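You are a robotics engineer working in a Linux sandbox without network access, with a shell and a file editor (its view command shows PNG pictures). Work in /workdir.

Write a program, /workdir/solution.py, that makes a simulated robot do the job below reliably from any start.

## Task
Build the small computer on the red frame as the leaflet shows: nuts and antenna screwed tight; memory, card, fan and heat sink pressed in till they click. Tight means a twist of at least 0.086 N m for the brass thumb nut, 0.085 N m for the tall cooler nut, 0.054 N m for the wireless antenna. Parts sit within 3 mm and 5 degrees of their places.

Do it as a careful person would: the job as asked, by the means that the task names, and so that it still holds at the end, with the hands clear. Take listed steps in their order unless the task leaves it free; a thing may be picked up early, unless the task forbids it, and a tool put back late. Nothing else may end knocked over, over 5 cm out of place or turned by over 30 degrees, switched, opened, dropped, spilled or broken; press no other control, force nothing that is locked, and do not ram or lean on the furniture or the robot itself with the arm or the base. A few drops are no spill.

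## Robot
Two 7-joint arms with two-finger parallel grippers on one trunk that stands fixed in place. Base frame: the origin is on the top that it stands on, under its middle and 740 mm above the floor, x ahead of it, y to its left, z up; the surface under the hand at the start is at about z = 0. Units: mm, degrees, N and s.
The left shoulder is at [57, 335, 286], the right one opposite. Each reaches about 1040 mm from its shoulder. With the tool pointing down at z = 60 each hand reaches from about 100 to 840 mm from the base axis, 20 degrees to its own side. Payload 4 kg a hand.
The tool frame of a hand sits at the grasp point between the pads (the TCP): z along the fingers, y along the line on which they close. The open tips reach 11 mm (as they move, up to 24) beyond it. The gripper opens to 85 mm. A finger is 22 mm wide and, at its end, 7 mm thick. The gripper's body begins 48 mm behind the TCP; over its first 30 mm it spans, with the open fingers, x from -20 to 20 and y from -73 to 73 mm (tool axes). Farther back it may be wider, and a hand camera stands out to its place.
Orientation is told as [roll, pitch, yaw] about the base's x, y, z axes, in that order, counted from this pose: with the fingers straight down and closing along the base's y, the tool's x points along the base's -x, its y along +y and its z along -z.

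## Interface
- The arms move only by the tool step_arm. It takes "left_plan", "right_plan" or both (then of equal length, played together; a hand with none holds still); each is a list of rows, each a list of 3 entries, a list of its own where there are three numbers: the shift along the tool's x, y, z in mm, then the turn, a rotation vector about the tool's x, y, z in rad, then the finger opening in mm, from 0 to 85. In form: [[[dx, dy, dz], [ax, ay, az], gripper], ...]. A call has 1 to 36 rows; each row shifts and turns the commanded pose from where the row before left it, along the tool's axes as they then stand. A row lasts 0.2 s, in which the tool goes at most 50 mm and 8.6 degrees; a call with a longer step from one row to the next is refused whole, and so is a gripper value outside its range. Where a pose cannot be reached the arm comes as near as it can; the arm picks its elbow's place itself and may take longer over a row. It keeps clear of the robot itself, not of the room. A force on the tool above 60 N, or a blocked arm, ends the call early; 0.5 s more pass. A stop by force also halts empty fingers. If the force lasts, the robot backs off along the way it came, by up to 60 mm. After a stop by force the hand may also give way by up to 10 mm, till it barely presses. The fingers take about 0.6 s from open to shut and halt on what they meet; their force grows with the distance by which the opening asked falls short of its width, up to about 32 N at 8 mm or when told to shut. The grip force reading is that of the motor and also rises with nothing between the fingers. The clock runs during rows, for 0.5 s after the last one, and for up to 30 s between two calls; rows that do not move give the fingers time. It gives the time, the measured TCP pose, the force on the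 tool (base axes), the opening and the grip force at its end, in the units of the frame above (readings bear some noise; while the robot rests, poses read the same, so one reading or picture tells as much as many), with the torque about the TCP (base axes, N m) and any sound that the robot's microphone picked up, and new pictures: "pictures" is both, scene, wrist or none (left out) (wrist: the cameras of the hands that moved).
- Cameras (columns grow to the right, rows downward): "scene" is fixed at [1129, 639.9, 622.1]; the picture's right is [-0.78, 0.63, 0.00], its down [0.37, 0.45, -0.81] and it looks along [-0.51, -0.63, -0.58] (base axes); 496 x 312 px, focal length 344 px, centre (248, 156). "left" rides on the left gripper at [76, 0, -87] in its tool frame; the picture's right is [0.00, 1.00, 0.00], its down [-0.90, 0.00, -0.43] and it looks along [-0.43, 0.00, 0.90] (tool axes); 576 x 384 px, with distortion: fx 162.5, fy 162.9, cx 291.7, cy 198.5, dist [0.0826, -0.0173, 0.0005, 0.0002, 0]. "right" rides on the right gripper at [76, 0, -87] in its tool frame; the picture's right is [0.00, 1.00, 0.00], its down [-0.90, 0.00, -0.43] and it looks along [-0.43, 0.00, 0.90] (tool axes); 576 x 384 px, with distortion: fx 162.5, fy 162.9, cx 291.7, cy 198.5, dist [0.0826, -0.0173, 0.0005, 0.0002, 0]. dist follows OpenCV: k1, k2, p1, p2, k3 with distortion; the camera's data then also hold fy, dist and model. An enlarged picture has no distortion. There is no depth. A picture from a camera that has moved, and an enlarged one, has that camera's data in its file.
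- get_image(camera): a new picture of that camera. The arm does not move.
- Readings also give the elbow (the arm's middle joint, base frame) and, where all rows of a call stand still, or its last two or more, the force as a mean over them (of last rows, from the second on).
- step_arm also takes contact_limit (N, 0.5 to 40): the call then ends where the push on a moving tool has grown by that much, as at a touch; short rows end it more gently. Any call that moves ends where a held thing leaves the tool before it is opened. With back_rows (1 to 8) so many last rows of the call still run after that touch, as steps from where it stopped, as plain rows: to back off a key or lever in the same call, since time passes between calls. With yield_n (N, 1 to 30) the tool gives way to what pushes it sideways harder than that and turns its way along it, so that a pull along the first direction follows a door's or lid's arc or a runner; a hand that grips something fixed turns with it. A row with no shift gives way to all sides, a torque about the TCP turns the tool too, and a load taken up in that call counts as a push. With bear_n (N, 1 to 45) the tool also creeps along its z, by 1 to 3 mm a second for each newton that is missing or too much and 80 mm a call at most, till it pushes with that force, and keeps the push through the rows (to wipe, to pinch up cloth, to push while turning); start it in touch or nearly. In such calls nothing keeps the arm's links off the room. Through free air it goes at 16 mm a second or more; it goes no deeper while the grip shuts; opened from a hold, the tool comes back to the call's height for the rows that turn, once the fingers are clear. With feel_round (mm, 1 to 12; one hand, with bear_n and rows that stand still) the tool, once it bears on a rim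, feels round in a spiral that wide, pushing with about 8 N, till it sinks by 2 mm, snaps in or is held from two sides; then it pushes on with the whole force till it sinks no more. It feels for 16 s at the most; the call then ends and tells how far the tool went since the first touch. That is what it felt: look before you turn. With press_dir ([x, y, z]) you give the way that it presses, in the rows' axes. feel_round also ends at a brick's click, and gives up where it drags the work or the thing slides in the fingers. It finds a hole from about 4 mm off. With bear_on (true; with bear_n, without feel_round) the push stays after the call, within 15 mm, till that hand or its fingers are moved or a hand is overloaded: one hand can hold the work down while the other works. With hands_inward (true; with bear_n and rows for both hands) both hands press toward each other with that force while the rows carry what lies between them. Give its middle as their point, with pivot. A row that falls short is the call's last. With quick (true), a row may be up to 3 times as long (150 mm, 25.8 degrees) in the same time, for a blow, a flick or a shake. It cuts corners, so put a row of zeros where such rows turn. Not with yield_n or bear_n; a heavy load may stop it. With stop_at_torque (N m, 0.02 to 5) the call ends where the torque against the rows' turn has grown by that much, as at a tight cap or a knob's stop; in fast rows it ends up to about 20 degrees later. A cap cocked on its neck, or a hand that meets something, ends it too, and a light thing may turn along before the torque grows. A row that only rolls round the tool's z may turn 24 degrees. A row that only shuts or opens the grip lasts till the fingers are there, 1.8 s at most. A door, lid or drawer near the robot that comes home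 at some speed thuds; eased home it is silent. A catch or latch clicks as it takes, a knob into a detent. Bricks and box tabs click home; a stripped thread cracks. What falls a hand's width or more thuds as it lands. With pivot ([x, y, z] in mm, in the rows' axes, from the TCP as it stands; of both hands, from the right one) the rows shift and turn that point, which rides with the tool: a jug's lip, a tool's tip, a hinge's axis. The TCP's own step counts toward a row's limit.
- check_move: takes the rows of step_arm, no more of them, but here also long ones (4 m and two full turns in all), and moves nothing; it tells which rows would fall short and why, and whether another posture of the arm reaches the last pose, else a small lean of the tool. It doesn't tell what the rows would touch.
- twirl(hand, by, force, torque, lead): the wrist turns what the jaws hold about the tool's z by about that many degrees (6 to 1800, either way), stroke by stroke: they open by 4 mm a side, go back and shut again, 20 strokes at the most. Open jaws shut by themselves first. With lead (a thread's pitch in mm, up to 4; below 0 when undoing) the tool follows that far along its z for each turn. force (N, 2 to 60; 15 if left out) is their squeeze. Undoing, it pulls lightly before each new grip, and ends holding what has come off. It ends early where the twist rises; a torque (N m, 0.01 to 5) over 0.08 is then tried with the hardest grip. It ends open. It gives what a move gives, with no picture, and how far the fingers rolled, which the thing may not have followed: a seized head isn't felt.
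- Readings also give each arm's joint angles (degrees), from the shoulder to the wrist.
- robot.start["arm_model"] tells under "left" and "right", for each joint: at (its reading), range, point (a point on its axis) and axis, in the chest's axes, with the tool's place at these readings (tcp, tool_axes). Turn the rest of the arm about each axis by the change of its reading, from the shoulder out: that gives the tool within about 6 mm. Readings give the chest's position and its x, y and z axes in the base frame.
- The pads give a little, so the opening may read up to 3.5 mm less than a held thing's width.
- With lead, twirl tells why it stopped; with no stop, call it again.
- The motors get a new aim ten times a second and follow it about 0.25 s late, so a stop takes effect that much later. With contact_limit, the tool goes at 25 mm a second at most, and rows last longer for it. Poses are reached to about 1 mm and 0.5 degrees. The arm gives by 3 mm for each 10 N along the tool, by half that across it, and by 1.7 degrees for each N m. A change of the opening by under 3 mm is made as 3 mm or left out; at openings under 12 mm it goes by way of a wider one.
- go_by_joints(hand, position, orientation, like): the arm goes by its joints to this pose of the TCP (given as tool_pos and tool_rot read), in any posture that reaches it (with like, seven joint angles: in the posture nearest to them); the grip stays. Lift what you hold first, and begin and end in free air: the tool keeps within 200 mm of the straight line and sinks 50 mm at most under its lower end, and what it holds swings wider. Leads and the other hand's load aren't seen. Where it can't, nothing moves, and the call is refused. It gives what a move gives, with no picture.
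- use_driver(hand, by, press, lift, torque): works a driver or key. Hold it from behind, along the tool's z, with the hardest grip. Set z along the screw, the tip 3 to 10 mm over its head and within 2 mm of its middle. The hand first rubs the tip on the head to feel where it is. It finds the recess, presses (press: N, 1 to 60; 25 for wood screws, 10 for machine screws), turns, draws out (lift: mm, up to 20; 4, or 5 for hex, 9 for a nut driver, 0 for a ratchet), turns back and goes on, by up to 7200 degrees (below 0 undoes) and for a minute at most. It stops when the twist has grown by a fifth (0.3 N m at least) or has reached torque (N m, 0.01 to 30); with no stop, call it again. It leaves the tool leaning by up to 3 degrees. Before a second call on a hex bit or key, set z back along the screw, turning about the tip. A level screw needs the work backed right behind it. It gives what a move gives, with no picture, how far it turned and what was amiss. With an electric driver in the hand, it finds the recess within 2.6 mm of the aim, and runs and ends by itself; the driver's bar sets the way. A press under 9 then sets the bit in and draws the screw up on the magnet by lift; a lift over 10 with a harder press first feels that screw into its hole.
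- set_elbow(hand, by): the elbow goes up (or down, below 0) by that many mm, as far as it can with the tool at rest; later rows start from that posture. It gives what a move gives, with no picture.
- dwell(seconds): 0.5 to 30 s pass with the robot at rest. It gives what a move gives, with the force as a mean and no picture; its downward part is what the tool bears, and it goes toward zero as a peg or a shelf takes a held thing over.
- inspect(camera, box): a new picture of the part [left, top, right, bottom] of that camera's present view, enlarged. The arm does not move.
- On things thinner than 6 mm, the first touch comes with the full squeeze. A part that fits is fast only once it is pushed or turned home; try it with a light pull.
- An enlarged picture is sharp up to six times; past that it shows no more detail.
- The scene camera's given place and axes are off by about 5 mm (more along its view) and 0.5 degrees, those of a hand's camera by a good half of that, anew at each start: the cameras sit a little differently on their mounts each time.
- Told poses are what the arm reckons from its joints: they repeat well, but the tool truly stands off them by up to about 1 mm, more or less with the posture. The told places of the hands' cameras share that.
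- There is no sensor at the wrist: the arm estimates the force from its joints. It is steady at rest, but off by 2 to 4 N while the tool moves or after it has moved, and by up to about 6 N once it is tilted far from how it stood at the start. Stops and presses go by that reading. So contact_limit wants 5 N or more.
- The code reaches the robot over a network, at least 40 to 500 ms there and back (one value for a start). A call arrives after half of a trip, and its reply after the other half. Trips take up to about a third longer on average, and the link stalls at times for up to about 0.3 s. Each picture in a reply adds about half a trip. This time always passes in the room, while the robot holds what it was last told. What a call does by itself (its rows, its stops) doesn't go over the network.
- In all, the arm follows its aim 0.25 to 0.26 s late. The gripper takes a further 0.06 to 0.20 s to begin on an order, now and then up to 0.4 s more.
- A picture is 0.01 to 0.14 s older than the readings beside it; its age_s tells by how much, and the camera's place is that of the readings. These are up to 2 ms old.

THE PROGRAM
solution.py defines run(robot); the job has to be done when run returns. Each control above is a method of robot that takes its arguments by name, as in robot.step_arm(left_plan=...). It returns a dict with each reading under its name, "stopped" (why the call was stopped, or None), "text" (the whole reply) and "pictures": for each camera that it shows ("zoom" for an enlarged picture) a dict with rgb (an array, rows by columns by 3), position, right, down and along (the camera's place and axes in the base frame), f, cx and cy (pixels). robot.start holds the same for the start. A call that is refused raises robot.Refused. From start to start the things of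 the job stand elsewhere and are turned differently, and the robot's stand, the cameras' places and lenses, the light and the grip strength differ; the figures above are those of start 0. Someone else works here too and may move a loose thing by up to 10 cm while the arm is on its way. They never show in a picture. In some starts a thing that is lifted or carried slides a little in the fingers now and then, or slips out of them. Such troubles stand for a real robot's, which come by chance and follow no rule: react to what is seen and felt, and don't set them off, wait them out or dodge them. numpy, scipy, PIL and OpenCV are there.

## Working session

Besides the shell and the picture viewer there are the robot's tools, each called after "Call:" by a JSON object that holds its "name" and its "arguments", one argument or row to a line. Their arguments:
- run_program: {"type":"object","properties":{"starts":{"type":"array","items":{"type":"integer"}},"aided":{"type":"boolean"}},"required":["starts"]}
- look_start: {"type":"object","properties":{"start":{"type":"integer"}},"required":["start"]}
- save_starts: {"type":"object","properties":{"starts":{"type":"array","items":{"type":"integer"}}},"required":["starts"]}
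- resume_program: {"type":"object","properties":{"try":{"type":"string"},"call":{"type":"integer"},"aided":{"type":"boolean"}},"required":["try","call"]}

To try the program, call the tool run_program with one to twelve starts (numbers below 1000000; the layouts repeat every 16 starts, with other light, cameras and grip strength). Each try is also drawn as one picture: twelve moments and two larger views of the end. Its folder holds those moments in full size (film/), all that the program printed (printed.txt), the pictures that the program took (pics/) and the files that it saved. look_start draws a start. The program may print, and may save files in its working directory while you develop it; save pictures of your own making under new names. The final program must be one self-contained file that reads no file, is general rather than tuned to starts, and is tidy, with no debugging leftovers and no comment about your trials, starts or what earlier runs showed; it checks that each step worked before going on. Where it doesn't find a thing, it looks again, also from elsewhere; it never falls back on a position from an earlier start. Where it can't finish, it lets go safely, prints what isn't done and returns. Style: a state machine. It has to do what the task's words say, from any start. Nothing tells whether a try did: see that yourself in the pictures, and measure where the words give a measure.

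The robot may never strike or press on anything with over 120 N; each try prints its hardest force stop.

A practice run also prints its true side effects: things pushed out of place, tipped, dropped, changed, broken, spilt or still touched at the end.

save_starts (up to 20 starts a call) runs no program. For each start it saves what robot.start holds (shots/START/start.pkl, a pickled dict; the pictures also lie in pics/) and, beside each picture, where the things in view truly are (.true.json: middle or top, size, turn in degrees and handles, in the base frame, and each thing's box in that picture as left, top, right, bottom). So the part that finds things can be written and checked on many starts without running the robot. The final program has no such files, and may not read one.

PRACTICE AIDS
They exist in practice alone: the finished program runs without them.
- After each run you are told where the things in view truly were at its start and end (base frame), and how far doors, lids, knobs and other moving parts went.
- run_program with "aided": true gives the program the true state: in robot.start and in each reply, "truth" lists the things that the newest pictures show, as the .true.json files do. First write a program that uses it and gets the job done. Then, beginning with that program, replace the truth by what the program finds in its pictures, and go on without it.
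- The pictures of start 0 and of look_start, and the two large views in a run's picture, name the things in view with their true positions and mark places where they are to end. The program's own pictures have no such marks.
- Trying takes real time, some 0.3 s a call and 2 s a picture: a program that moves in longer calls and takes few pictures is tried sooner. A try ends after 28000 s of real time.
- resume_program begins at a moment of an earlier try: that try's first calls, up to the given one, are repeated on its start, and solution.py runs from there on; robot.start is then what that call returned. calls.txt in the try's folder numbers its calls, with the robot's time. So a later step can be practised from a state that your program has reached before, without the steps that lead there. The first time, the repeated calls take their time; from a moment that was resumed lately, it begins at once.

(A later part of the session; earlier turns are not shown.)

```bash
cd /workdir && cat src/i_scout.py
```

```text
# --------------------------------------------------------------------------
# Moving over the bench, and keeping what is known of it true.
# --------------------------------------------------------------------------

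class Crew:
    """Both arms. One works at a time, while the other waits at its side."""

    CLEARANCE = 18.0    # over what is known to stand there
    BLIND = 140.0       # height of the TCP while something may stand where it isn't known

    def __init__(self, robot, bench):
        self.bench = bench
        self.arms = Arm(robot, 'left'), Arm(robot, 'right')

    def other(self, arm):
        return self.arms[1 - self.arms.index(arm)]

    def nearest(self, point):
        return min(self.arms, key=lambda arm: np.linalg.norm(point - arm.shoulder))

    @staticmethod
    def outline(arm, opening):
        """Points on the hand and on what it holds."""
        groups = hand_skin(float(round(max(opening, arm.opening))), float(round(min(opening, arm.opening))))
        if arm.load:
            groups += ((carry(arm.load.pose, skin([arm.load.part.shape.bounds], 12)), 6.0),)
        return groups

    def clear_over(self, arm, pose):
        """The pose, raised as far as the open hand needs."""
        room = self.bench.relief().headroom(pose[None], self.outline(arm, 85), 6)[0]
        height = max(pose[2, 3] + max(self.CLEARANCE - room, 0), 0 if self.bench.complete else self.BLIND)
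        return arm.within_reach(at_height(pose, height))

    def cross(self, arm, goal, opening=None):
        """Rises as far as is needed, crosses, and comes straight down on the goal."""
        opening = arm.asked if opening is None else opening
        relief, groups = self.bench.relief(*(hand.load.part for hand in self.arms if hand.load)), self.outline(arm, arm.opening if arm.load else opening)
        clearance = self.CLEARANCE + (0.25 * arm.load.part.shape.radius if arm.load else 0)
        for height in np.arange(90 if self.bench.complete else self.BLIND, 480, 20):
            start, end = (arm.within_reach(at_height(pose, height)) if pose[2, 3] < height else pose for pose in (arm.aim, goal))
            path = arm.sweep(start, end)
            if relief.headroom(np.array([start, *path]), groups, 22).min() > clearance:
                break
        if arm.load and apart(arm.aim, start)[0] > 5:
            arm.go(start, step=30)
        arm.go(start, opening, *path, goal, step=32 if arm.load else 46, rest=1)

    def park(self, arm):
        if apart(arm.pose, arm.rest_pose)[0] > 30:
            self.cross(arm, arm.rest_pose)

    def travel(self, arm, goal, opening=None):
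        self.park(self.other(arm))
        self.cross(arm, goal, opening)


class Scout:
    """Finds things with the hands' cameras."""

    FAINT, SURE = 0.3, 0.6          # likeness, from afar
    BORNE_OUT, PLAIN = 0.22, 0.36   # worth, from close by
    STILL_THERE = -0.12             # worth, in a single picture that may show little of a thing

    def __init__(self, robot, crew, bench):
        self.robot, self.crew, self.bench = robot, crew, bench
        self.calibrated, self.misfits, self.rounds = [], 0, 0

    # -- the bench as a whole

    def find_frame(self):
        pictures = self.robot.start['pictures']
        frame = spot_frame([View(pictures['scene'])] + [View(pictures[arm.name]) for arm in self.crew.arms])
        for arm, y in itertools.product(self.crew.arms, (250, 0)):
            if frame is None:
                self.crew.travel(arm, arm.within_reach(arm.posed((600, y * arm.side, 330), -Z, 0)), 85)
                frame = spot_frame([arm.look([30, 0, 546, 344])])
        if frame is None:
            raise Trouble('the red frame is nowhere to be seen')
        self.bench.frame = Thing(FRAME, frame)

    def calibrate(self, arm):
        frame, views = self.bench.frame, []
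        way = (frame.middle - arm.shoulder) * (1, 1, 0)
        middle = (frame.middle - unit(way) * max(np.linalg.norm(way) - 640, 0)) * (1, 1, 0)
        for roll, height, aside, back in ((90, 210, 30, 0), (0, 170, 0, 40), (-80, 140, -10, 10), (140, 150, -50, 50)):
            position = middle + aside * arm.side * np.cross(Z, unit(way)) - back * unit(way) + (height + 10 * self.misfits) * Z
            self.crew.travel(arm, arm.within_reach(arm.posed(position, -Z, (roll - 10 * self.misfits) * arm.side), 715), 85)
            views.append(arm.look_at(frame.corners))
        pad_view = arm.look_at(carry(arm.pose, pads_shape(arm.opening).points), 5)
        starts = scattered(frame.pose, FRAME, (0,), (0,), (0,) if self.calibrated else (0, 180))
        error, pose, support = max((calibrate(start, views, pad_view) for start in starts), key=lambda result: result[2])
        if support < 0.7 - 0.04 * self.misfits:
            self.misfits += 1
            raise Trouble(f'the {arm.name} camera does not show the frame as expected')
        # Both arms are made to agree on where the frame is, and that it stands on the table.
        if not self.calibrated:
            frame.pose = shift(*pose[:2, 3], 0) @ turn(Z, heading(pose[:3, 0]))
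        arm.anchor = arm.bias = frame.middle - carry(pose, FRAME.middle)
        arm.mount_error, arm.tones = error, tone_curves(views)
        self.calibrated.append(arm)

    def overview(self, arm):
        """Pictures of the arm's side of the bench, from other places each time."""
        views = []
        for station in range(5):
            ahead = (-70, -170, -20, -120)[self.rounds % 4] + 65 * (-1) ** (station + self.rounds)
            camera = shift(self.bench.frame.middle * (1, 1, 0) + (ahead, arm.side * (30 + 100 * station + 37 * (self.rounds % 3)), 220))
            pose = arm.within_reach(camera @ turn(Z, 90 * arm.side) @ DOWNWARD @ shift(-55, 0, 0), 715)
            self.crew.travel(arm, self.crew.clear_over(arm, pose), 85)
            views += [arm.look(box) for box in ((90, 60, 330, 220), (254, 60, 494, 220))] + [arm.look((70, 0, 514, 296))]
        return views

    def find_fixtures(self, views):
        mat, share = find_mat(self.bench.frame.pose, views)
        if share < 0.1:
            raise Trouble('the mat cannot be made out')
        leaflet, score = find_leaflet(mat, views)
        self.bench.mat, self.bench.clearings = Thing(MAT, mat), find_clearings(mat, views)
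        if score > self.FAINT:
            self.bench.fixtures.append(Thing(LEAFLET, leaflet))

    def survey(self):
        views = []
        for arm in self.crew.arms:
            if arm not in self.calibrated:
                self.calibrate(arm)
            views += self.overview(arm)
        if not self.bench.mat:
            self.find_fixtures(views[2::3])
        del views[2::3]
        self.search(views)

    def search(self, views):
        """Searches the views for all the parts that are missing."""
        bench, margin = self.bench, 110 + 60 * min(self.rounds, 3)
        region = np.transpose([bench.mat.corners.min(0) - (margin, margin - 80, 0), bench.mat.corners.max(0) + margin - 80])[:2]
        doubtful = {kind: [] for kind in KINDS}
        for kind in KINDS:
            wanted = bench.missing(kind)
            found = self.candidates(kind, views, region, self.rounds > 0) if wanted else []
            sure = np.inf if self.rounds else max([self.SURE] + [score + 0.06 for _, score in found[wanted:]])
            for pose, score in found:
                (self.add if score > sure else doubtful[kind].append)(Thing(kind.shape, pose, kind))
            if kind is PROCESSOR and not self.rounds:
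                self.find_empty_holder(CARD, views, region)
        self.rounds += 1
        for kind, things in doubtful.items():
            for thing in itertools.islice(self.sift(itertools.filterfalse(self.taken, things)), bench.missing(kind)):
                self.add(thing)

    def sift(self, things):
        """Looks closely at things that may be there. Yields each that plainly is, and at last those that seem to be."""
        worths = {}
        for thing in things:
            worth = self.match(thing, self.examine(thing))
            if worth > self.PLAIN and not self.taken(thing):
                yield thing
            elif worth:
                worths[thing] = worth
        yield from itertools.filterfalse(self.taken, sorted(worths, key=worths.get, reverse=True))

    def taken(self, thing):
        """Whether something else is known to be where this thing seems to be."""
        return any(within(inverse(a.pose)[None], b.core, a.shape.solids, -0.5)[0] for other in self.bench.things(thing)
                   if other.shape is not thing.kind.holder for a, b in ((thing, other), (other, thing)))

    def add(self, thing):
        self.bench.loose.append(thing)
        if thing.kind.holder and thing.pose[2, 2] > 0.96:
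            thing.pose = thing.shape.levelled(thing.pose)
            thing.holder = Thing(thing.kind.holder, thing.pose)
            self.bench.fixtures.append(thing.holder)

    def find_empty_holder(self, kind, views, region):
        poses, scores = sweep_views(Likeness(kind.holder, views, self.bench.hiding()), (UPRIGHT,), region, (MAT_TOP,), 2)
        if len(poses) and scores[0] > self.SURE:
            self.bench.fixtures.append(Thing(kind.holder, kind.holder.rested(kind.holder.levelled(poses[0]), MAT_TOP)))

    def candidates(self, kind, views, region, anyhow, *without):
        """The likeliest places of a kind, with their scores: as it stands at the start, or anyhow and on anything."""
        others = self.bench.hiding(*without)
        searches = [(Likeness(kind.shape, views, others), kind.levels + (MAT_TOP / 2,) * (anyhow and min(kind.levels) > MAT_TOP))]
        if anyhow:
            searches += [(Likeness(kind.shape, views, others, over=level + 10, ground='any'), (level,)) for level in (PLATE_TOP, BOARD_SEAT + 2)]
        stances = kind.stances if anyhow else (UPRIGHT, *(stance for stance in kind.rests if kind.topples and abs(stance[2, 2]) < 0.1))
        lists = []
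        for likeness, levels in searches:
            poses, scores = sweep_views(likeness, stances, self.footprint(region) if lists else region, levels, kind.turns or 360)
            lists.append(unlike(kind.shape, zip(poses[scores > self.FAINT], scores)))
        # The scores of one search say little about those of another, so the searches take turns.
        return unlike(kind.shape, filter(None, itertools.chain(*itertools.zip_longest(*lists))))[:8]

    def footprint(self, region):
        """The part of the region that the frame covers."""
        corners = self.bench.frame.corners[:, :2]
        return np.clip(np.transpose([corners.min(0), corners.max(0)]), region[:, :1], region[:, 1:])

    # -- single things

    def examine(self, thing, reach=25.0):
        """Two pictures of a thing and of what is within reach of it, from sides that show it well."""
        arm, rolls = self.crew.nearest(thing.middle), np.arange(-120, 121, 40)
        height = thing.corners[:, 2].max() + 35 + 0.6 * (thing.shape.radius + reach)
        poses = [arm.within_reach(arm.posed((*thing.middle[:2], height), -Z, roll) @ shift(-10, 0, 0)) for roll in rolls]
        hidden = np.array([self.hidden(thing, carry(tool, arm.MOUNT[:3, 3])) for tool in poses])
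        views = []
        for _ in range(2):
            best = np.argmin(hidden + np.abs(rolls - arm.roll) / 1000)
            hidden[np.abs(rolls - rolls[best]) < 70] += 1
            self.crew.travel(arm, self.crew.clear_over(arm, poses[best]), 85)
            views.append(arm.look_at(thing.corners, reach))
        return views

    def tracer(self, thing, views):
        foot, frame = thing.shape.heights(thing.pose)[0], self.bench.frame
        on_frame = frame and within(inverse(frame.pose)[None], thing.middle[None] * (1, 1, 0) + 10 * Z, FRAME.solids[:1], 10)[0]
        return Tracer(thing.shape, views, thing.middle, self.bench.hiding(thing, thing.holder), 30, foot + 4,
                      'any' if on_frame or foot > 10 else 'ground')

    def match(self, thing, views):
        """Brings a thing's pose up to date, if the views show it close to where it was; returns its worth then, else 0."""
        shape, kind, starts = thing.shape, thing.kind, []
        ways = np.array([turn(Z, yaw) @ over for over in (UPRIGHT, UPSIDE_DOWN) for yaw in range(0, 360 // (kind.turns or 360), 90)])
        if shape.radius < 25:
            starts = [shift(thing.middle) @ turn(Z, yaw) @ stance @ shift(-shape.middle) for yaw in range(0, 360, 20) for stance in kind.stances]
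        pose, worth = settle(self.tracer(thing, views), thing.pose, ways, starts, 0.04 if kind.topples else 0.12)
        if worth < self.BORNE_OUT:
            return 0
        others, fine = self.bench.hiding(thing), (0.8, 0.6, 0.5)
        pose = fit(shape, pose, views, shape.step, others, fine)[0]
        if np.abs(carry(pose, shape.landmarks) - carry(shape.levelled(pose), shape.landmarks)).max() < min(0.4 + shape.radius / 50, 1.2):
            pose = fit(shape, shape.levelled(pose), views, shape.step * (1, 1, 1, 0.01, 0.01, 1), others, fine)[0]
        if thing.holder and not thing.examined and pose[2, 2] > 0.99:
            thing.holder.pose = pose
        thing.pose, thing.examined = pose, True
        return worth

    def check_neighbours(self, part):
        """Looks closely at the tall things beside a part, which the hand has to pass."""
        for thing in self.bench.loose:
            distance = np.linalg.norm((carry(thing.pose, thing.shape.points) - part.middle)[:, :2], axis=1).min()
            if not thing.examined and distance < 75 and thing.corners[:, 2].max() > part.middle[2] + 35:
                self.match(thing, self.examine(thing))

    def locate(self, thing):
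        """Looks at a loose thing closely, and round about if it is gone; returns it as it now lies, or None."""
        if self.match(thing, self.examine(thing)):
            return thing
        views = self.examine(thing, 125)
        self.bench.loose.remove(thing)
        found = self.candidates(thing.kind, views, thing.middle[:2, None] + (-125, 125), True, thing.holder)
        thing = next(self.sift(replace(thing, pose=pose, examined=True) for pose, _ in found), None)
        self.bench.loose += [thing] * bool(thing)
        return thing

    def hidden(self, thing, eye):
        """The share of a thing that others hide from this place."""
        points = thing.middle + 0.8 * (thing.corners - thing.middle)
        return np.any([piercing(pose, shape.solids, points, eye) for shape, pose in self.bench.hiding(thing, thing.holder)], 0).mean()

    def confirm(self, thing, view, freedom, most, axes):
        """Corrects a thing's pose by so much at most, for the hand that took the picture; tells whether it is still there.

        The freedom tells how readily it shifts along the axes and turns about them.
        """
        hidden = self.hidden(thing, view.eye)
        if hidden > 0.6:
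            return True
        shape, tracer = thing.shape, self.tracer(thing, [view])
        sigma = shape.step * freedom
        trials = axes @ round_about(shape, inverse(axes) @ thing.pose[None], 30 * most, 8 * sigma)
        trials = tracer.pulled(trials, 2 * sigma, (3, 2, 1.4, 1, 0.6), axes)
        moved = np.linalg.norm(carry(trials, shape.landmarks) - carry(thing.pose, shape.landmarks), axis=2).max(1)
        worths = tracer.worth(trials) - 0.04 * np.minimum(moved, 5)
        if worths.max() < self.STILL_THERE or moved[worths.argmax()] > most:
            return hidden > 0.3
        thing.pose = fit(shape, trials[worths.argmax()], [view], sigma, self.bench.hiding(thing), (0.8, 0.6, 0.5), axes)[0]
        return True

    # -- what is in a hand, and where it goes

    def follow(self, load, view):
        """Notes how the held part has slid in the fingers since its first picture. It is likeliest to slide down, or not at
        all, and hardly turns unless it has met something."""
        shape, before = load.part.shape, view.tool @ load.pose
        if load.marks is None:
            load.marks = marks_on(shape, before, view, self.bench.hiding(load.part))
            return
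        tracker = Tracker(shape, view, carry(before, shape.middle), load.marks)
        across, pads = view.tool[:3, 1], carry(view.tool, (tip_reach(load.grip.widths[0]) - 8) * Z)
        pads = axes_pose(pads, across, across[2] * across - Z + 0.2 * view.tool[:3, 2])
        slides = itertools.product((-6, -3, 0, 3, 6), np.arange(-6, 13, 1.5), shape.step[4] * np.arange(-9, 10, 3))
        trials = pads @ np.array([shift(x, 0, z) @ turn(Y, angle) for x, z, angle in slides]) @ inverse(pads) @ before
        trials = tracker.pulled(trials, shape.step * (0.1, 0.05, 1, 0.01, 0.5, 0.01), (1.6, 1.2, 0.8, 0.6, 0.4), pads)
        slides = np.abs([gap(np.eye(4), move) for move in inverse(pads) @ trials @ inverse(before) @ pads]) / shape.step
        doubts = slides @ (0.06, 0, 0.01, 0, 0.03 if load.misses else 0.07, 0) + 0.06 * np.minimum(np.linalg.norm(slides, axis=1), 2)
        worths = tracker.evidence(trials) - doubts
        if worths.max() > 0:
            load.pose = inverse(view.tool) @ trials[worths.argmax()]
        load.part.pose = view.tool @ load.pose

    def align(self, views, point, host):
        """Brings the pose of the frame, with all that is on it, up to date near a point; tells whether the views bear it out."""
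        bench, near = self.bench, np.arange(-5, 5.1, 0.5)
        bases = [bench.frame, *bench.mounted[:1]]
        steps = np.array(list(itertools.product(near, near, (0,), (0,), (0,), (-1.2, -0.6, 0, 0.6, 1.2))), float)
        changes, worths = jolted(np.tile(np.eye(4), (len(steps), 1, 1)), steps, point), 0
        for view in views:
            marks = np.hstack([visible_edges(thing.shape, thing.pose, view, bench.hiding(thing)) @ thing.pose[:3, :3].T
                               + [[thing.pose[:3, 3]], [0 * Z]] for thing in bases])
            tracker = Tracker(FRAME, view, point, np.float32(marks[:, ::1 + marks.shape[1] // 500]))
            worths += np.concatenate([tracker.evidence(part) for part in np.array_split(changes, 8)]) / len(views)
        best = np.argmax(worths - 0.015 * np.linalg.norm(steps, axis=1))

        def change(x):
            return nudged(shift(point), x) @ shift(-point) @ changes[best]

        sightings = [Sighting(thing.shape, view, lambda x, thing=thing, view=view: (change(x) @ thing.pose, view.pose), bench.hiding(thing))
                     for thing in bases for view in views]
        x, support = adjust(sightings, (0.7, 0.7, 0.4, 0.002, 0.002, 0.2), (0.9, 0.7, 0.5))
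        if support < 0.45:
            return False
        bench.move_frame(change(x))
        if host not in bases:
            host.pose = fit(host.shape, host.pose, views, (0.5, 0.5, 0.02, 0.002, 0.002, 0.7), bench.hiding(host), (1, 0.7, 0.5))[0]
        return True

    def check_frame(self, arm):
        """Looks at the whole frame, and searches for it if it has been moved."""
        frame, near = self.bench.frame, range(-110, 111, 10)
        self.crew.travel(arm, arm.within_reach(arm.posed(frame.middle + (-30, 0, 210), -Z, 90 * arm.side), 715))
        views = [arm.look_at(frame.corners, 70)]
        if not self.align(views, frame.middle, frame):
            poses = scattered(frame.pose, FRAME, near, near, range(-20, 21, 5))
            self.bench.move_frame(likeliest(Likeness(FRAME, views), poses, (6, 6, 0, 0, 0, 2), 7)[0] @ inverse(frame.pose))
            if not self.align(views, frame.middle, frame):
                raise Trouble('the frame cannot be made out')
```

```bash
cd /workdir && cat src/j_build.py
```

```text
# --------------------------------------------------------------------------
# The state machine.
# --------------------------------------------------------------------------

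class Builder:
    """Each state is a method that does one thing, checks it and returns the next state; a setback leads to recover()."""

    MOST_STATES = 600
    MOST_SETBACKS = 10      # in one step

    def __init__(self, robot):
        self.robot, self.bench = robot, Bench()
        self.crew = Crew(robot, self.bench)
        self.scout = Scout(robot, self.crew, self.bench)
        self.steps, self.arm = list(STEPS), self.crew.arms[0]
        self.part = self.leg = self.failed = None
        self.setbacks, self.turned = [], 0

    def run(self):
        state = self.prepare
        for _ in range(self.MOST_STATES):
            try:
                state = state()
            except (Trouble, self.robot.Refused) as trouble:
                state = self.set_back(state, trouble)
            if state is None:
                break
        self.finish()

    @property
    def step(self):
        return self.steps[0]

    def planner(self):
        return Planner(self.bench, self.crew, self.part, self.step)

    def doubt(self, what):
        """A setback for what one poor picture seems to show, unless that has just been looked into."""
        if self.setbacks[-1:] != [what]:
            raise Trouble(what)

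    def align(self, views, point):
        if not self.scout.align(views, point, self.bench.host(self.step)):
            self.doubt('the frame is not where it was')

    # -- finding the next part

    def prepare(self):
        for arm in self.crew.arms:
            arm.unwind()
        self.scout.find_frame()
        return self.survey

    def survey(self):
        self.scout.survey()
        return self.choose

    def choose(self):
        if not self.steps:
            return None
        parts = [thing for thing in self.bench.loose if thing.kind is self.step.kind]
        if not parts:
            self.part = None
            raise Trouble('it is nowhere to be seen')
        seat = self.bench.seat(self.step)[:3, 3]
        self.part, self.turned = min(parts, key=lambda part: np.linalg.norm(part.middle - seat)), 0
        return self.locate

    def locate(self):
        part, self.part = self.part, None
        self.part = self.scout.locate(part)
        if self.part is not part:
            raise Trouble('it is gone from where it was')
        if self.seated:
            return self.fasten
        self.scout.check_neighbours(self.part)
        return self.pick

    # -- picking it up and taking it along

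    def pick(self):
        part = self.part
        arm, part.pose, grip, opening = self.planner().pick()
        self.arm = arm
        self.crew.travel(arm, arm.off(part.pose @ grip.poses[0], part), opening)
        view = arm.look_at(part.corners, 15)
        slant = 1 - unit(part.middle - view.eye)[2] ** 2
        if not self.scout.confirm(part, view, (1, 1, 0.03 + slant ** 2, 0.02, 0.02, 1), 4, np.eye(4)):
            self.doubt('it is not where it was')
        goal = arm.within_reach(part.pose @ grip.poses[0], arm.REACH + 2)
        if part.kind.low and abs(part.pose[2, 2]) > 0.99:
            self.feel_for(arm, goal, opening)
        elif not arm.creep(arm.off(goal, part), goal):
            raise Trouble('the fingers met something')
        self.take(arm, grip)
        lifted = arm.within_reach(raised(arm.aim, 18), arm.REACH + 2)
        if arm.move(lifted, step=5, contact_limit=22) or lifted[2, 3] - arm.pose[2, 3] > 3.5:
            arm.creep(goal)
            self.let_go(arm)
            raise Trouble('it does not come up')
        return self.carry

    def shove(self):
        """Pushes a part that is hemmed in out into the open."""
        arm = self.arm = self.crew.nearest(self.part.middle)
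        start, end = self.planner().shove(arm)
        self.crew.travel(arm, arm.off(start, self.part), 0)
        if not arm.creep(start):
            raise Trouble('the fingers met something')
        arm.move(end, step=5, contact_limit=14)
        way = gap(start, arm.pose)[:3] * (1, 1, 0)
        self.part.pose = shift(way - 8 * unit(way)) @ self.part.pose
        arm.go(arm.off(shift(-3 * unit(way)) @ arm.aim, self.part), step=12)
        return self.locate

    def feel_for(self, arm, goal, opening):
        """Touches a low part's top with the shut fingers, and brings them round it at the height that this tells."""
        top = self.part.middle[2] + np.ptp(self.part.shape.bounds[:, 2]) / 2
        depth = top - carry(goal, tip_reach(0) * Z)[2]
        arm.grip(0)
        arm.go(raised(goal, depth + 5), step=8)
        arm.creep(raised(goal, depth - 8), step=3)
        height = arm.pose[2, 3] - depth
        arm.go(raised(goal, depth + 8), step=8)
        arm.grip(opening)
        if not -4.3 < height - goal[2, 3] < 1.7:
            raise Trouble('its top is not where it seems to be')
        if not arm.creep(at_height(goal, height + 1.5)):
            raise Trouble('the fingers met something')
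        arm.sink_to(height)

    def take(self, arm, grip):
        arm.grip(0)
        if not (-1.6 if self.part.kind.low else -4.5) < arm.opening - grip.widths[0] < 1.8:
            arm.grip(slack(max(grip.widths[0], arm.opening)))
            raise Trouble('the fingers did not shut on it')
        # The fingers centre and square the part across their faces; along them it stays where it was.
        miss = nudged(np.eye(4), gap(np.eye(4), inverse(arm.pose) @ self.part.pose @ grip.poses[0]) * (1, 0, 1, 0, 1, 0))
        arm.load = Load(self.part, grip, miss @ inverse(grip.poses[0]), arm.opening)
        self.check_load(arm, arm.look_at(self.part.corners, 15))

    def check_load(self, arm, view):
        """Tells whether the part is still held as it was meant to be; if not, the grip is taken as it now is."""
        load = arm.load
        if arm.twisted:
            raise Trouble('it has twisted in the fingers')
        self.scout.follow(load, view)
        distance, angle = apart(inverse(load.pose), load.grip.poses[0])
        if distance < (4.5 if load.part.kind.low else 3) and angle < 4:
            return True
        load.grip, load.slid = replace(load.grip, poses=inverse(load.pose)[None]), True
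        return False

    def carry(self):
        load = self.arm.load
        # A nut that is held aslant slides along the camera's line of sight, and it can't be seen how far.
        unsure = load.slid and self.step.thread is not None and load.pose[2, 2] > -0.9
        self.leg = self.planner().next_leg(self.arm, load.grip, 40 * (unsure or load.misses >= 2))
        return {'seat': self.line_up, 'rest': self.put_down, 'pass': self.pass_on}[self.leg.end]

    def put_down(self):
        arm, pose = self.arm, self.leg.pose
        self.crew.travel(arm, raised(pose, 14) @ inverse(arm.load.pose))
        if not self.check_load(arm, arm.look_at(self.part.corners, 15)):
            return self.carry
        arm.creep(raised(pose, -4) @ inverse(arm.load.pose))
        if self.part.pose[2, 3] > pose[2, 3] + 4:
            raise Trouble('something is in the way')
        self.let_go(arm)
        return self.locate

    def pass_on(self):
        giver, taker, part, grip = self.arm, self.crew.other(self.arm), self.part, self.leg.grip
        self.crew.travel(giver, self.leg.pose @ inverse(giver.load.pose))
        if not self.check_load(giver, giver.look_at(part.corners, 15)):
            return self.carry
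        try:
            self.crew.cross(taker, part.pose @ grip.poses[0] @ shift(0, 0, -90), slack(grip.widths[0], 12))
            taker.go(part.pose @ grip.poses[0] @ shift(0, 0, -40), step=20, rest=1)
            if not self.scout.confirm(part, taker.look_at(part.corners, 15), (1, 0.15, 1, 0.02, 1, 0.02), 20, giver.pose):
                raise Trouble('the other hand does not see it')
            goal = part.pose @ grip.poses[0]
            if not taker.creep(goal @ shift(0, 0, -35), goal):
                raise Trouble('the fingers met something')
            self.take(taker, grip)
        except Trouble:
            taker.load = None
            taker.grip(slack(grip.widths[0], 12))
            taker.move(taker.aim @ shift(0, 0, -90), step=20)
            raise
        opening, giver.load, self.arm = giver.load.grip.openings[0], None, taker
        giver.grip(opening)
        giver.go(giver.aim @ shift(0, 0, -70), step=20)
        self.crew.park(giver)
        self.check_load(taker, taker.look_at(part.corners, 15))
        return self.carry

    def let_go(self, arm):
        opening, arm.load = arm.load.grip.openings[0], None
        arm.grip(opening)
        arm.go(arm.off(arm.aim, self.part), step=12)

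    # -- putting it in

    def holding(self, pose):
        """The tool's pose that puts the held part at this pose over its seat."""
        seat = self.bench.seat(self.step)
        twin = at_height(inverse(seat) @ self.leg.pose, 0)
        return self.arm.within_reach(seat @ pose @ twin @ inverse(self.arm.load.pose), Arm.REACH + 3)

    def height(self):
        """How far the part is over its seat."""
        return self.part.pose[2, 3] - self.bench.seat(self.step)[2, 3]

    def line_up(self):
        arm, step, part = self.arm, self.step, self.part
        self.crew.travel(arm, self.holding(shift((step.mouth + 30) * Z)))
        for lower in (True, False):
            view = arm.look_at(np.vstack([part.corners, part.corners - self.height() * Z]), 40)
            if not self.check_load(arm, view):
                return self.carry
            self.align([view], self.bench.seat(step)[:3, 3])
            if lower:
                arm.go(self.holding(shift((step.mouth + 5) * Z)), step=12, rest=2)
        return self.seat

    def seat(self):
        arm, step = self.arm, self.step
        arm.heard.clear()
        arm.load.misses += 1
        if step.snug:
            self.ease_in()
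        else:
            arm.go(self.holding(shift((step.mouth + 2.5) * Z)), rest=1)
        grip, lead_in = arm.load.grip, step.mouth - step.rest
        tips = carry(grip.poses[0], tip_reach(grip.widths[0]) * Z)[2]
        arm.creep(self.holding(shift((max(step.rest, -tips) - 3.5) * Z)), step=1.6)
        if tips < 0:
            # Finger tips that stand out below the part touch down before it does, so it can't be felt into its place.
            if self.height() > step.mouth + 1.5:
                raise Trouble('it does not go in')
        elif self.height() > step.rest + min(0.5 * lead_in, 2.2):
            felt = arm.feel_round()
            if self.height() > step.rest + (min(0.85 * lead_in, 4) if felt else min(0.65 * lead_in, 3)):
                raise Trouble('it does not go in')
        if step.thread and self.height() < step.rest - 2.8:
            raise Trouble('it went down beside its thread')
        for force in (20, 25) if step.press_at else ():
            if not self.clicked:
                arm.push(force)
        self.let_go(arm)
        return self.mount if step.press_at and self.clicked else self.verify

    def ease_in(self):
        arm, relief = self.arm, self.bench.relief(self.part)
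        ways = np.array([[self.holding(pose) for pose in self.step.easing(way)] for way in (1, -1)])
        deepest = ways[:, 20]
        way = ways[np.argmin(np.minimum(arm.effort(deepest), 20) + relief.cramp(deepest, arm.load.grip[[0, 0]]))]
        arm.go(raised(way[0], 2), step=8, rest=1)
        if arm.move(*way, contact_limit=16):
            raise Trouble('it catches on the rim')

    @property
    def clicked(self):
        return any(re.search('snap|click', sound) for sound in self.arm.heard)

    def verify(self):
        views = self.scout.examine(self.part)
        self.align(views, self.part.middle)
        if not self.scout.match(self.part, views):
            raise Trouble('it is not to be seen in its place')
        if not self.seated:
            raise Trouble('it sits {:.1f} mm aside, {:.1f} mm high and {:.0f} degrees off'.format(*self.misfit()))
        return self.fasten

    def misfit(self):
        return self.part.kind.offset(self.part.pose, self.bench.seat(self.step))

    @property
    def seated(self):
        aside, over, angle = self.misfit()
        return aside < 2.2 and -3 < over < self.step.rest + 2.2 and angle < self.step.lean

    def fasten(self):
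        return self.screw if self.step.thread else self.press if self.step.press_at and not self.clicked else self.mount

    def press(self):
        """Presses a part home from above with the shut fingers."""
        arm, part = self.arm, self.part
        poses = np.array([arm.aimed(carry(part.pose, self.step.press_at), tip_reach(0), roll) for roll in range(-120, 121, 30)])
        pose = poses[np.argmax(np.minimum(self.bench.relief(part).headroom(poses, hand_skin(0.0, 0.0), 3), 6) - arm.effort(poses))]
        self.crew.travel(arm, arm.within_reach(raised(pose, 14), arm.REACH + 2), 0)
        arm.creep(raised(pose, -6))
        for force in (24, 32, 42):
            if not self.clicked:
                arm.push(force)
        arm.go(raised(pose, 14))
        if not self.clicked:
            raise Trouble('it does not click')
        return self.mount

    def screw(self):
        """Runs a nut most of the way down in long strokes, and tightens it by feel."""
        step, thread, part = self.step, self.step.thread, self.part
        middle = (thread.tips + thread.top) / 2

        def grasp(arm, roll):
            return arm.aimed(carry(self.bench.seat(step), middle * Z), tip_reach(thread.width) - middle + thread.tips, roll)

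        def awkwardness(arm):
            return angle_between(grasp(arm, 0)[:3, 2], -Z) + 2 * min(arm.effort(grasp(arm, 0)), 20) + 0.3 * (arm is not self.arm)

        arm = self.arm = min(self.crew.arms, key=awkwardness)
        self.crew.travel(arm, arm.off(grasp(arm, -100), part), slack(thread.width))
        self.align([arm.look_at(part.corners, 45)], part.middle)
        if not arm.creep(arm.off(grasp(arm, -100), part), grasp(arm, -100)):
            raise Trouble('the fingers met something')
        free_run = 360 * step.rest / thread.pitch - 350
        for _ in range(12):
            degrees = min(160 - arm.roll, free_run - self.turned)
            if degrees > 20:
                self.turned += degrees
                arm.stroke(degrees, arm.roll + degrees + (160 if free_run - self.turned > 20 else 60), thread.width, thread.pitch)
        stops = 0
        for _ in range(6):
            arm.go(grasp(arm, arm.posture(arm.aim)[3]), step=5)
            self.turned += 1
            stops = (stops + 1) * arm.twirl(by=720, force=15, torque=thread.torque, lead=thread.pitch)
            if stops == 2:
                arm.go(arm.off(arm.aim, part), step=12)
                return self.mount
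        raise Trouble('it does not get tight')

    def mount(self):
        part, step = self.part, self.steps.pop(0)
        seat = self.bench.seat(step)
        part.pose = seat if step.thread or step.press_at else at_height(part.shape.levelled(part.pose), seat[2, 3])
        self.bench.loose.remove(part)
        self.bench.mounted.append(part)
        self.part, self.setbacks = None, []
        for arm in self.crew.arms:
            arm.heard.clear()
        return self.choose

    # -- when something goes wrong

    def set_back(self, state, trouble):
        self.setbacks.append(str(trouble))
        print(f'{self.step.kind.name}, {state.__name__}: {trouble}')
        if state != self.recover:
            self.failed = state
        if isinstance(trouble, Dropped):
            self.arm.load = None
            floor = self.bench.relief(self.part).heights(self.part.middle)
            self.part.pose = self.part.shape.rested(self.part.pose, float(floor))
        if len(self.setbacks) > self.MOST_SETBACKS:
            return None
        return self.shove if isinstance(trouble, HemmedIn) else self.recover

    def recover(self):
        arm, failed = self.arm, self.failed
        if not arm.load and not arm.asked:
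            arm.grip(slack(arm.opening))
        if failed in (self.line_up, self.seat, self.verify, self.press, self.screw):
            self.scout.check_frame(arm)
        if arm.load and (arm.twisted or failed == self.carry or arm.load.misses >= 4):
            self.unload()
        if arm.load:
            return self.carry
        if failed == self.prepare:
            return self.prepare
        if self.part is None:
            return self.survey
        return self.screw if self.turned else self.locate

    def finish(self):
        """Puts down what is still held, takes the hands away and tells what isn't done."""
        for action in (self.unload, *(partial(self.crew.park, arm) for arm in (self.arm, self.crew.other(self.arm)))):
            try:
                action()
            except (Trouble, self.robot.Refused) as trouble:
                print(f'while finishing: {trouble}')
        left = [step.kind.name for step in self.steps]
        print('Not done: ' + ', '.join(left) + '.' if left else 'The computer is built.')

    def unload(self):
        arm, part = self.arm, self.part
        if arm.load:
            points, room = self.bench.clearings
            free = self.bench.relief(part).heights(points, part.shape.radius) <= MAT_TOP
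            spot = points[np.argmax(np.minimum(room, part.shape.radius + 30) * free - np.linalg.norm(points - part.middle, axis=1) / 50)]
            pose = part.shape.rested(shift(spot - part.middle) @ part.pose, spot[2])
            self.crew.travel(arm, arm.within_reach(raised(pose, 30) @ inverse(arm.load.pose)))
            arm.creep(raised(arm.aim, -45))
            self.let_go(arm)


def run(robot):
    Builder(robot).run()
```

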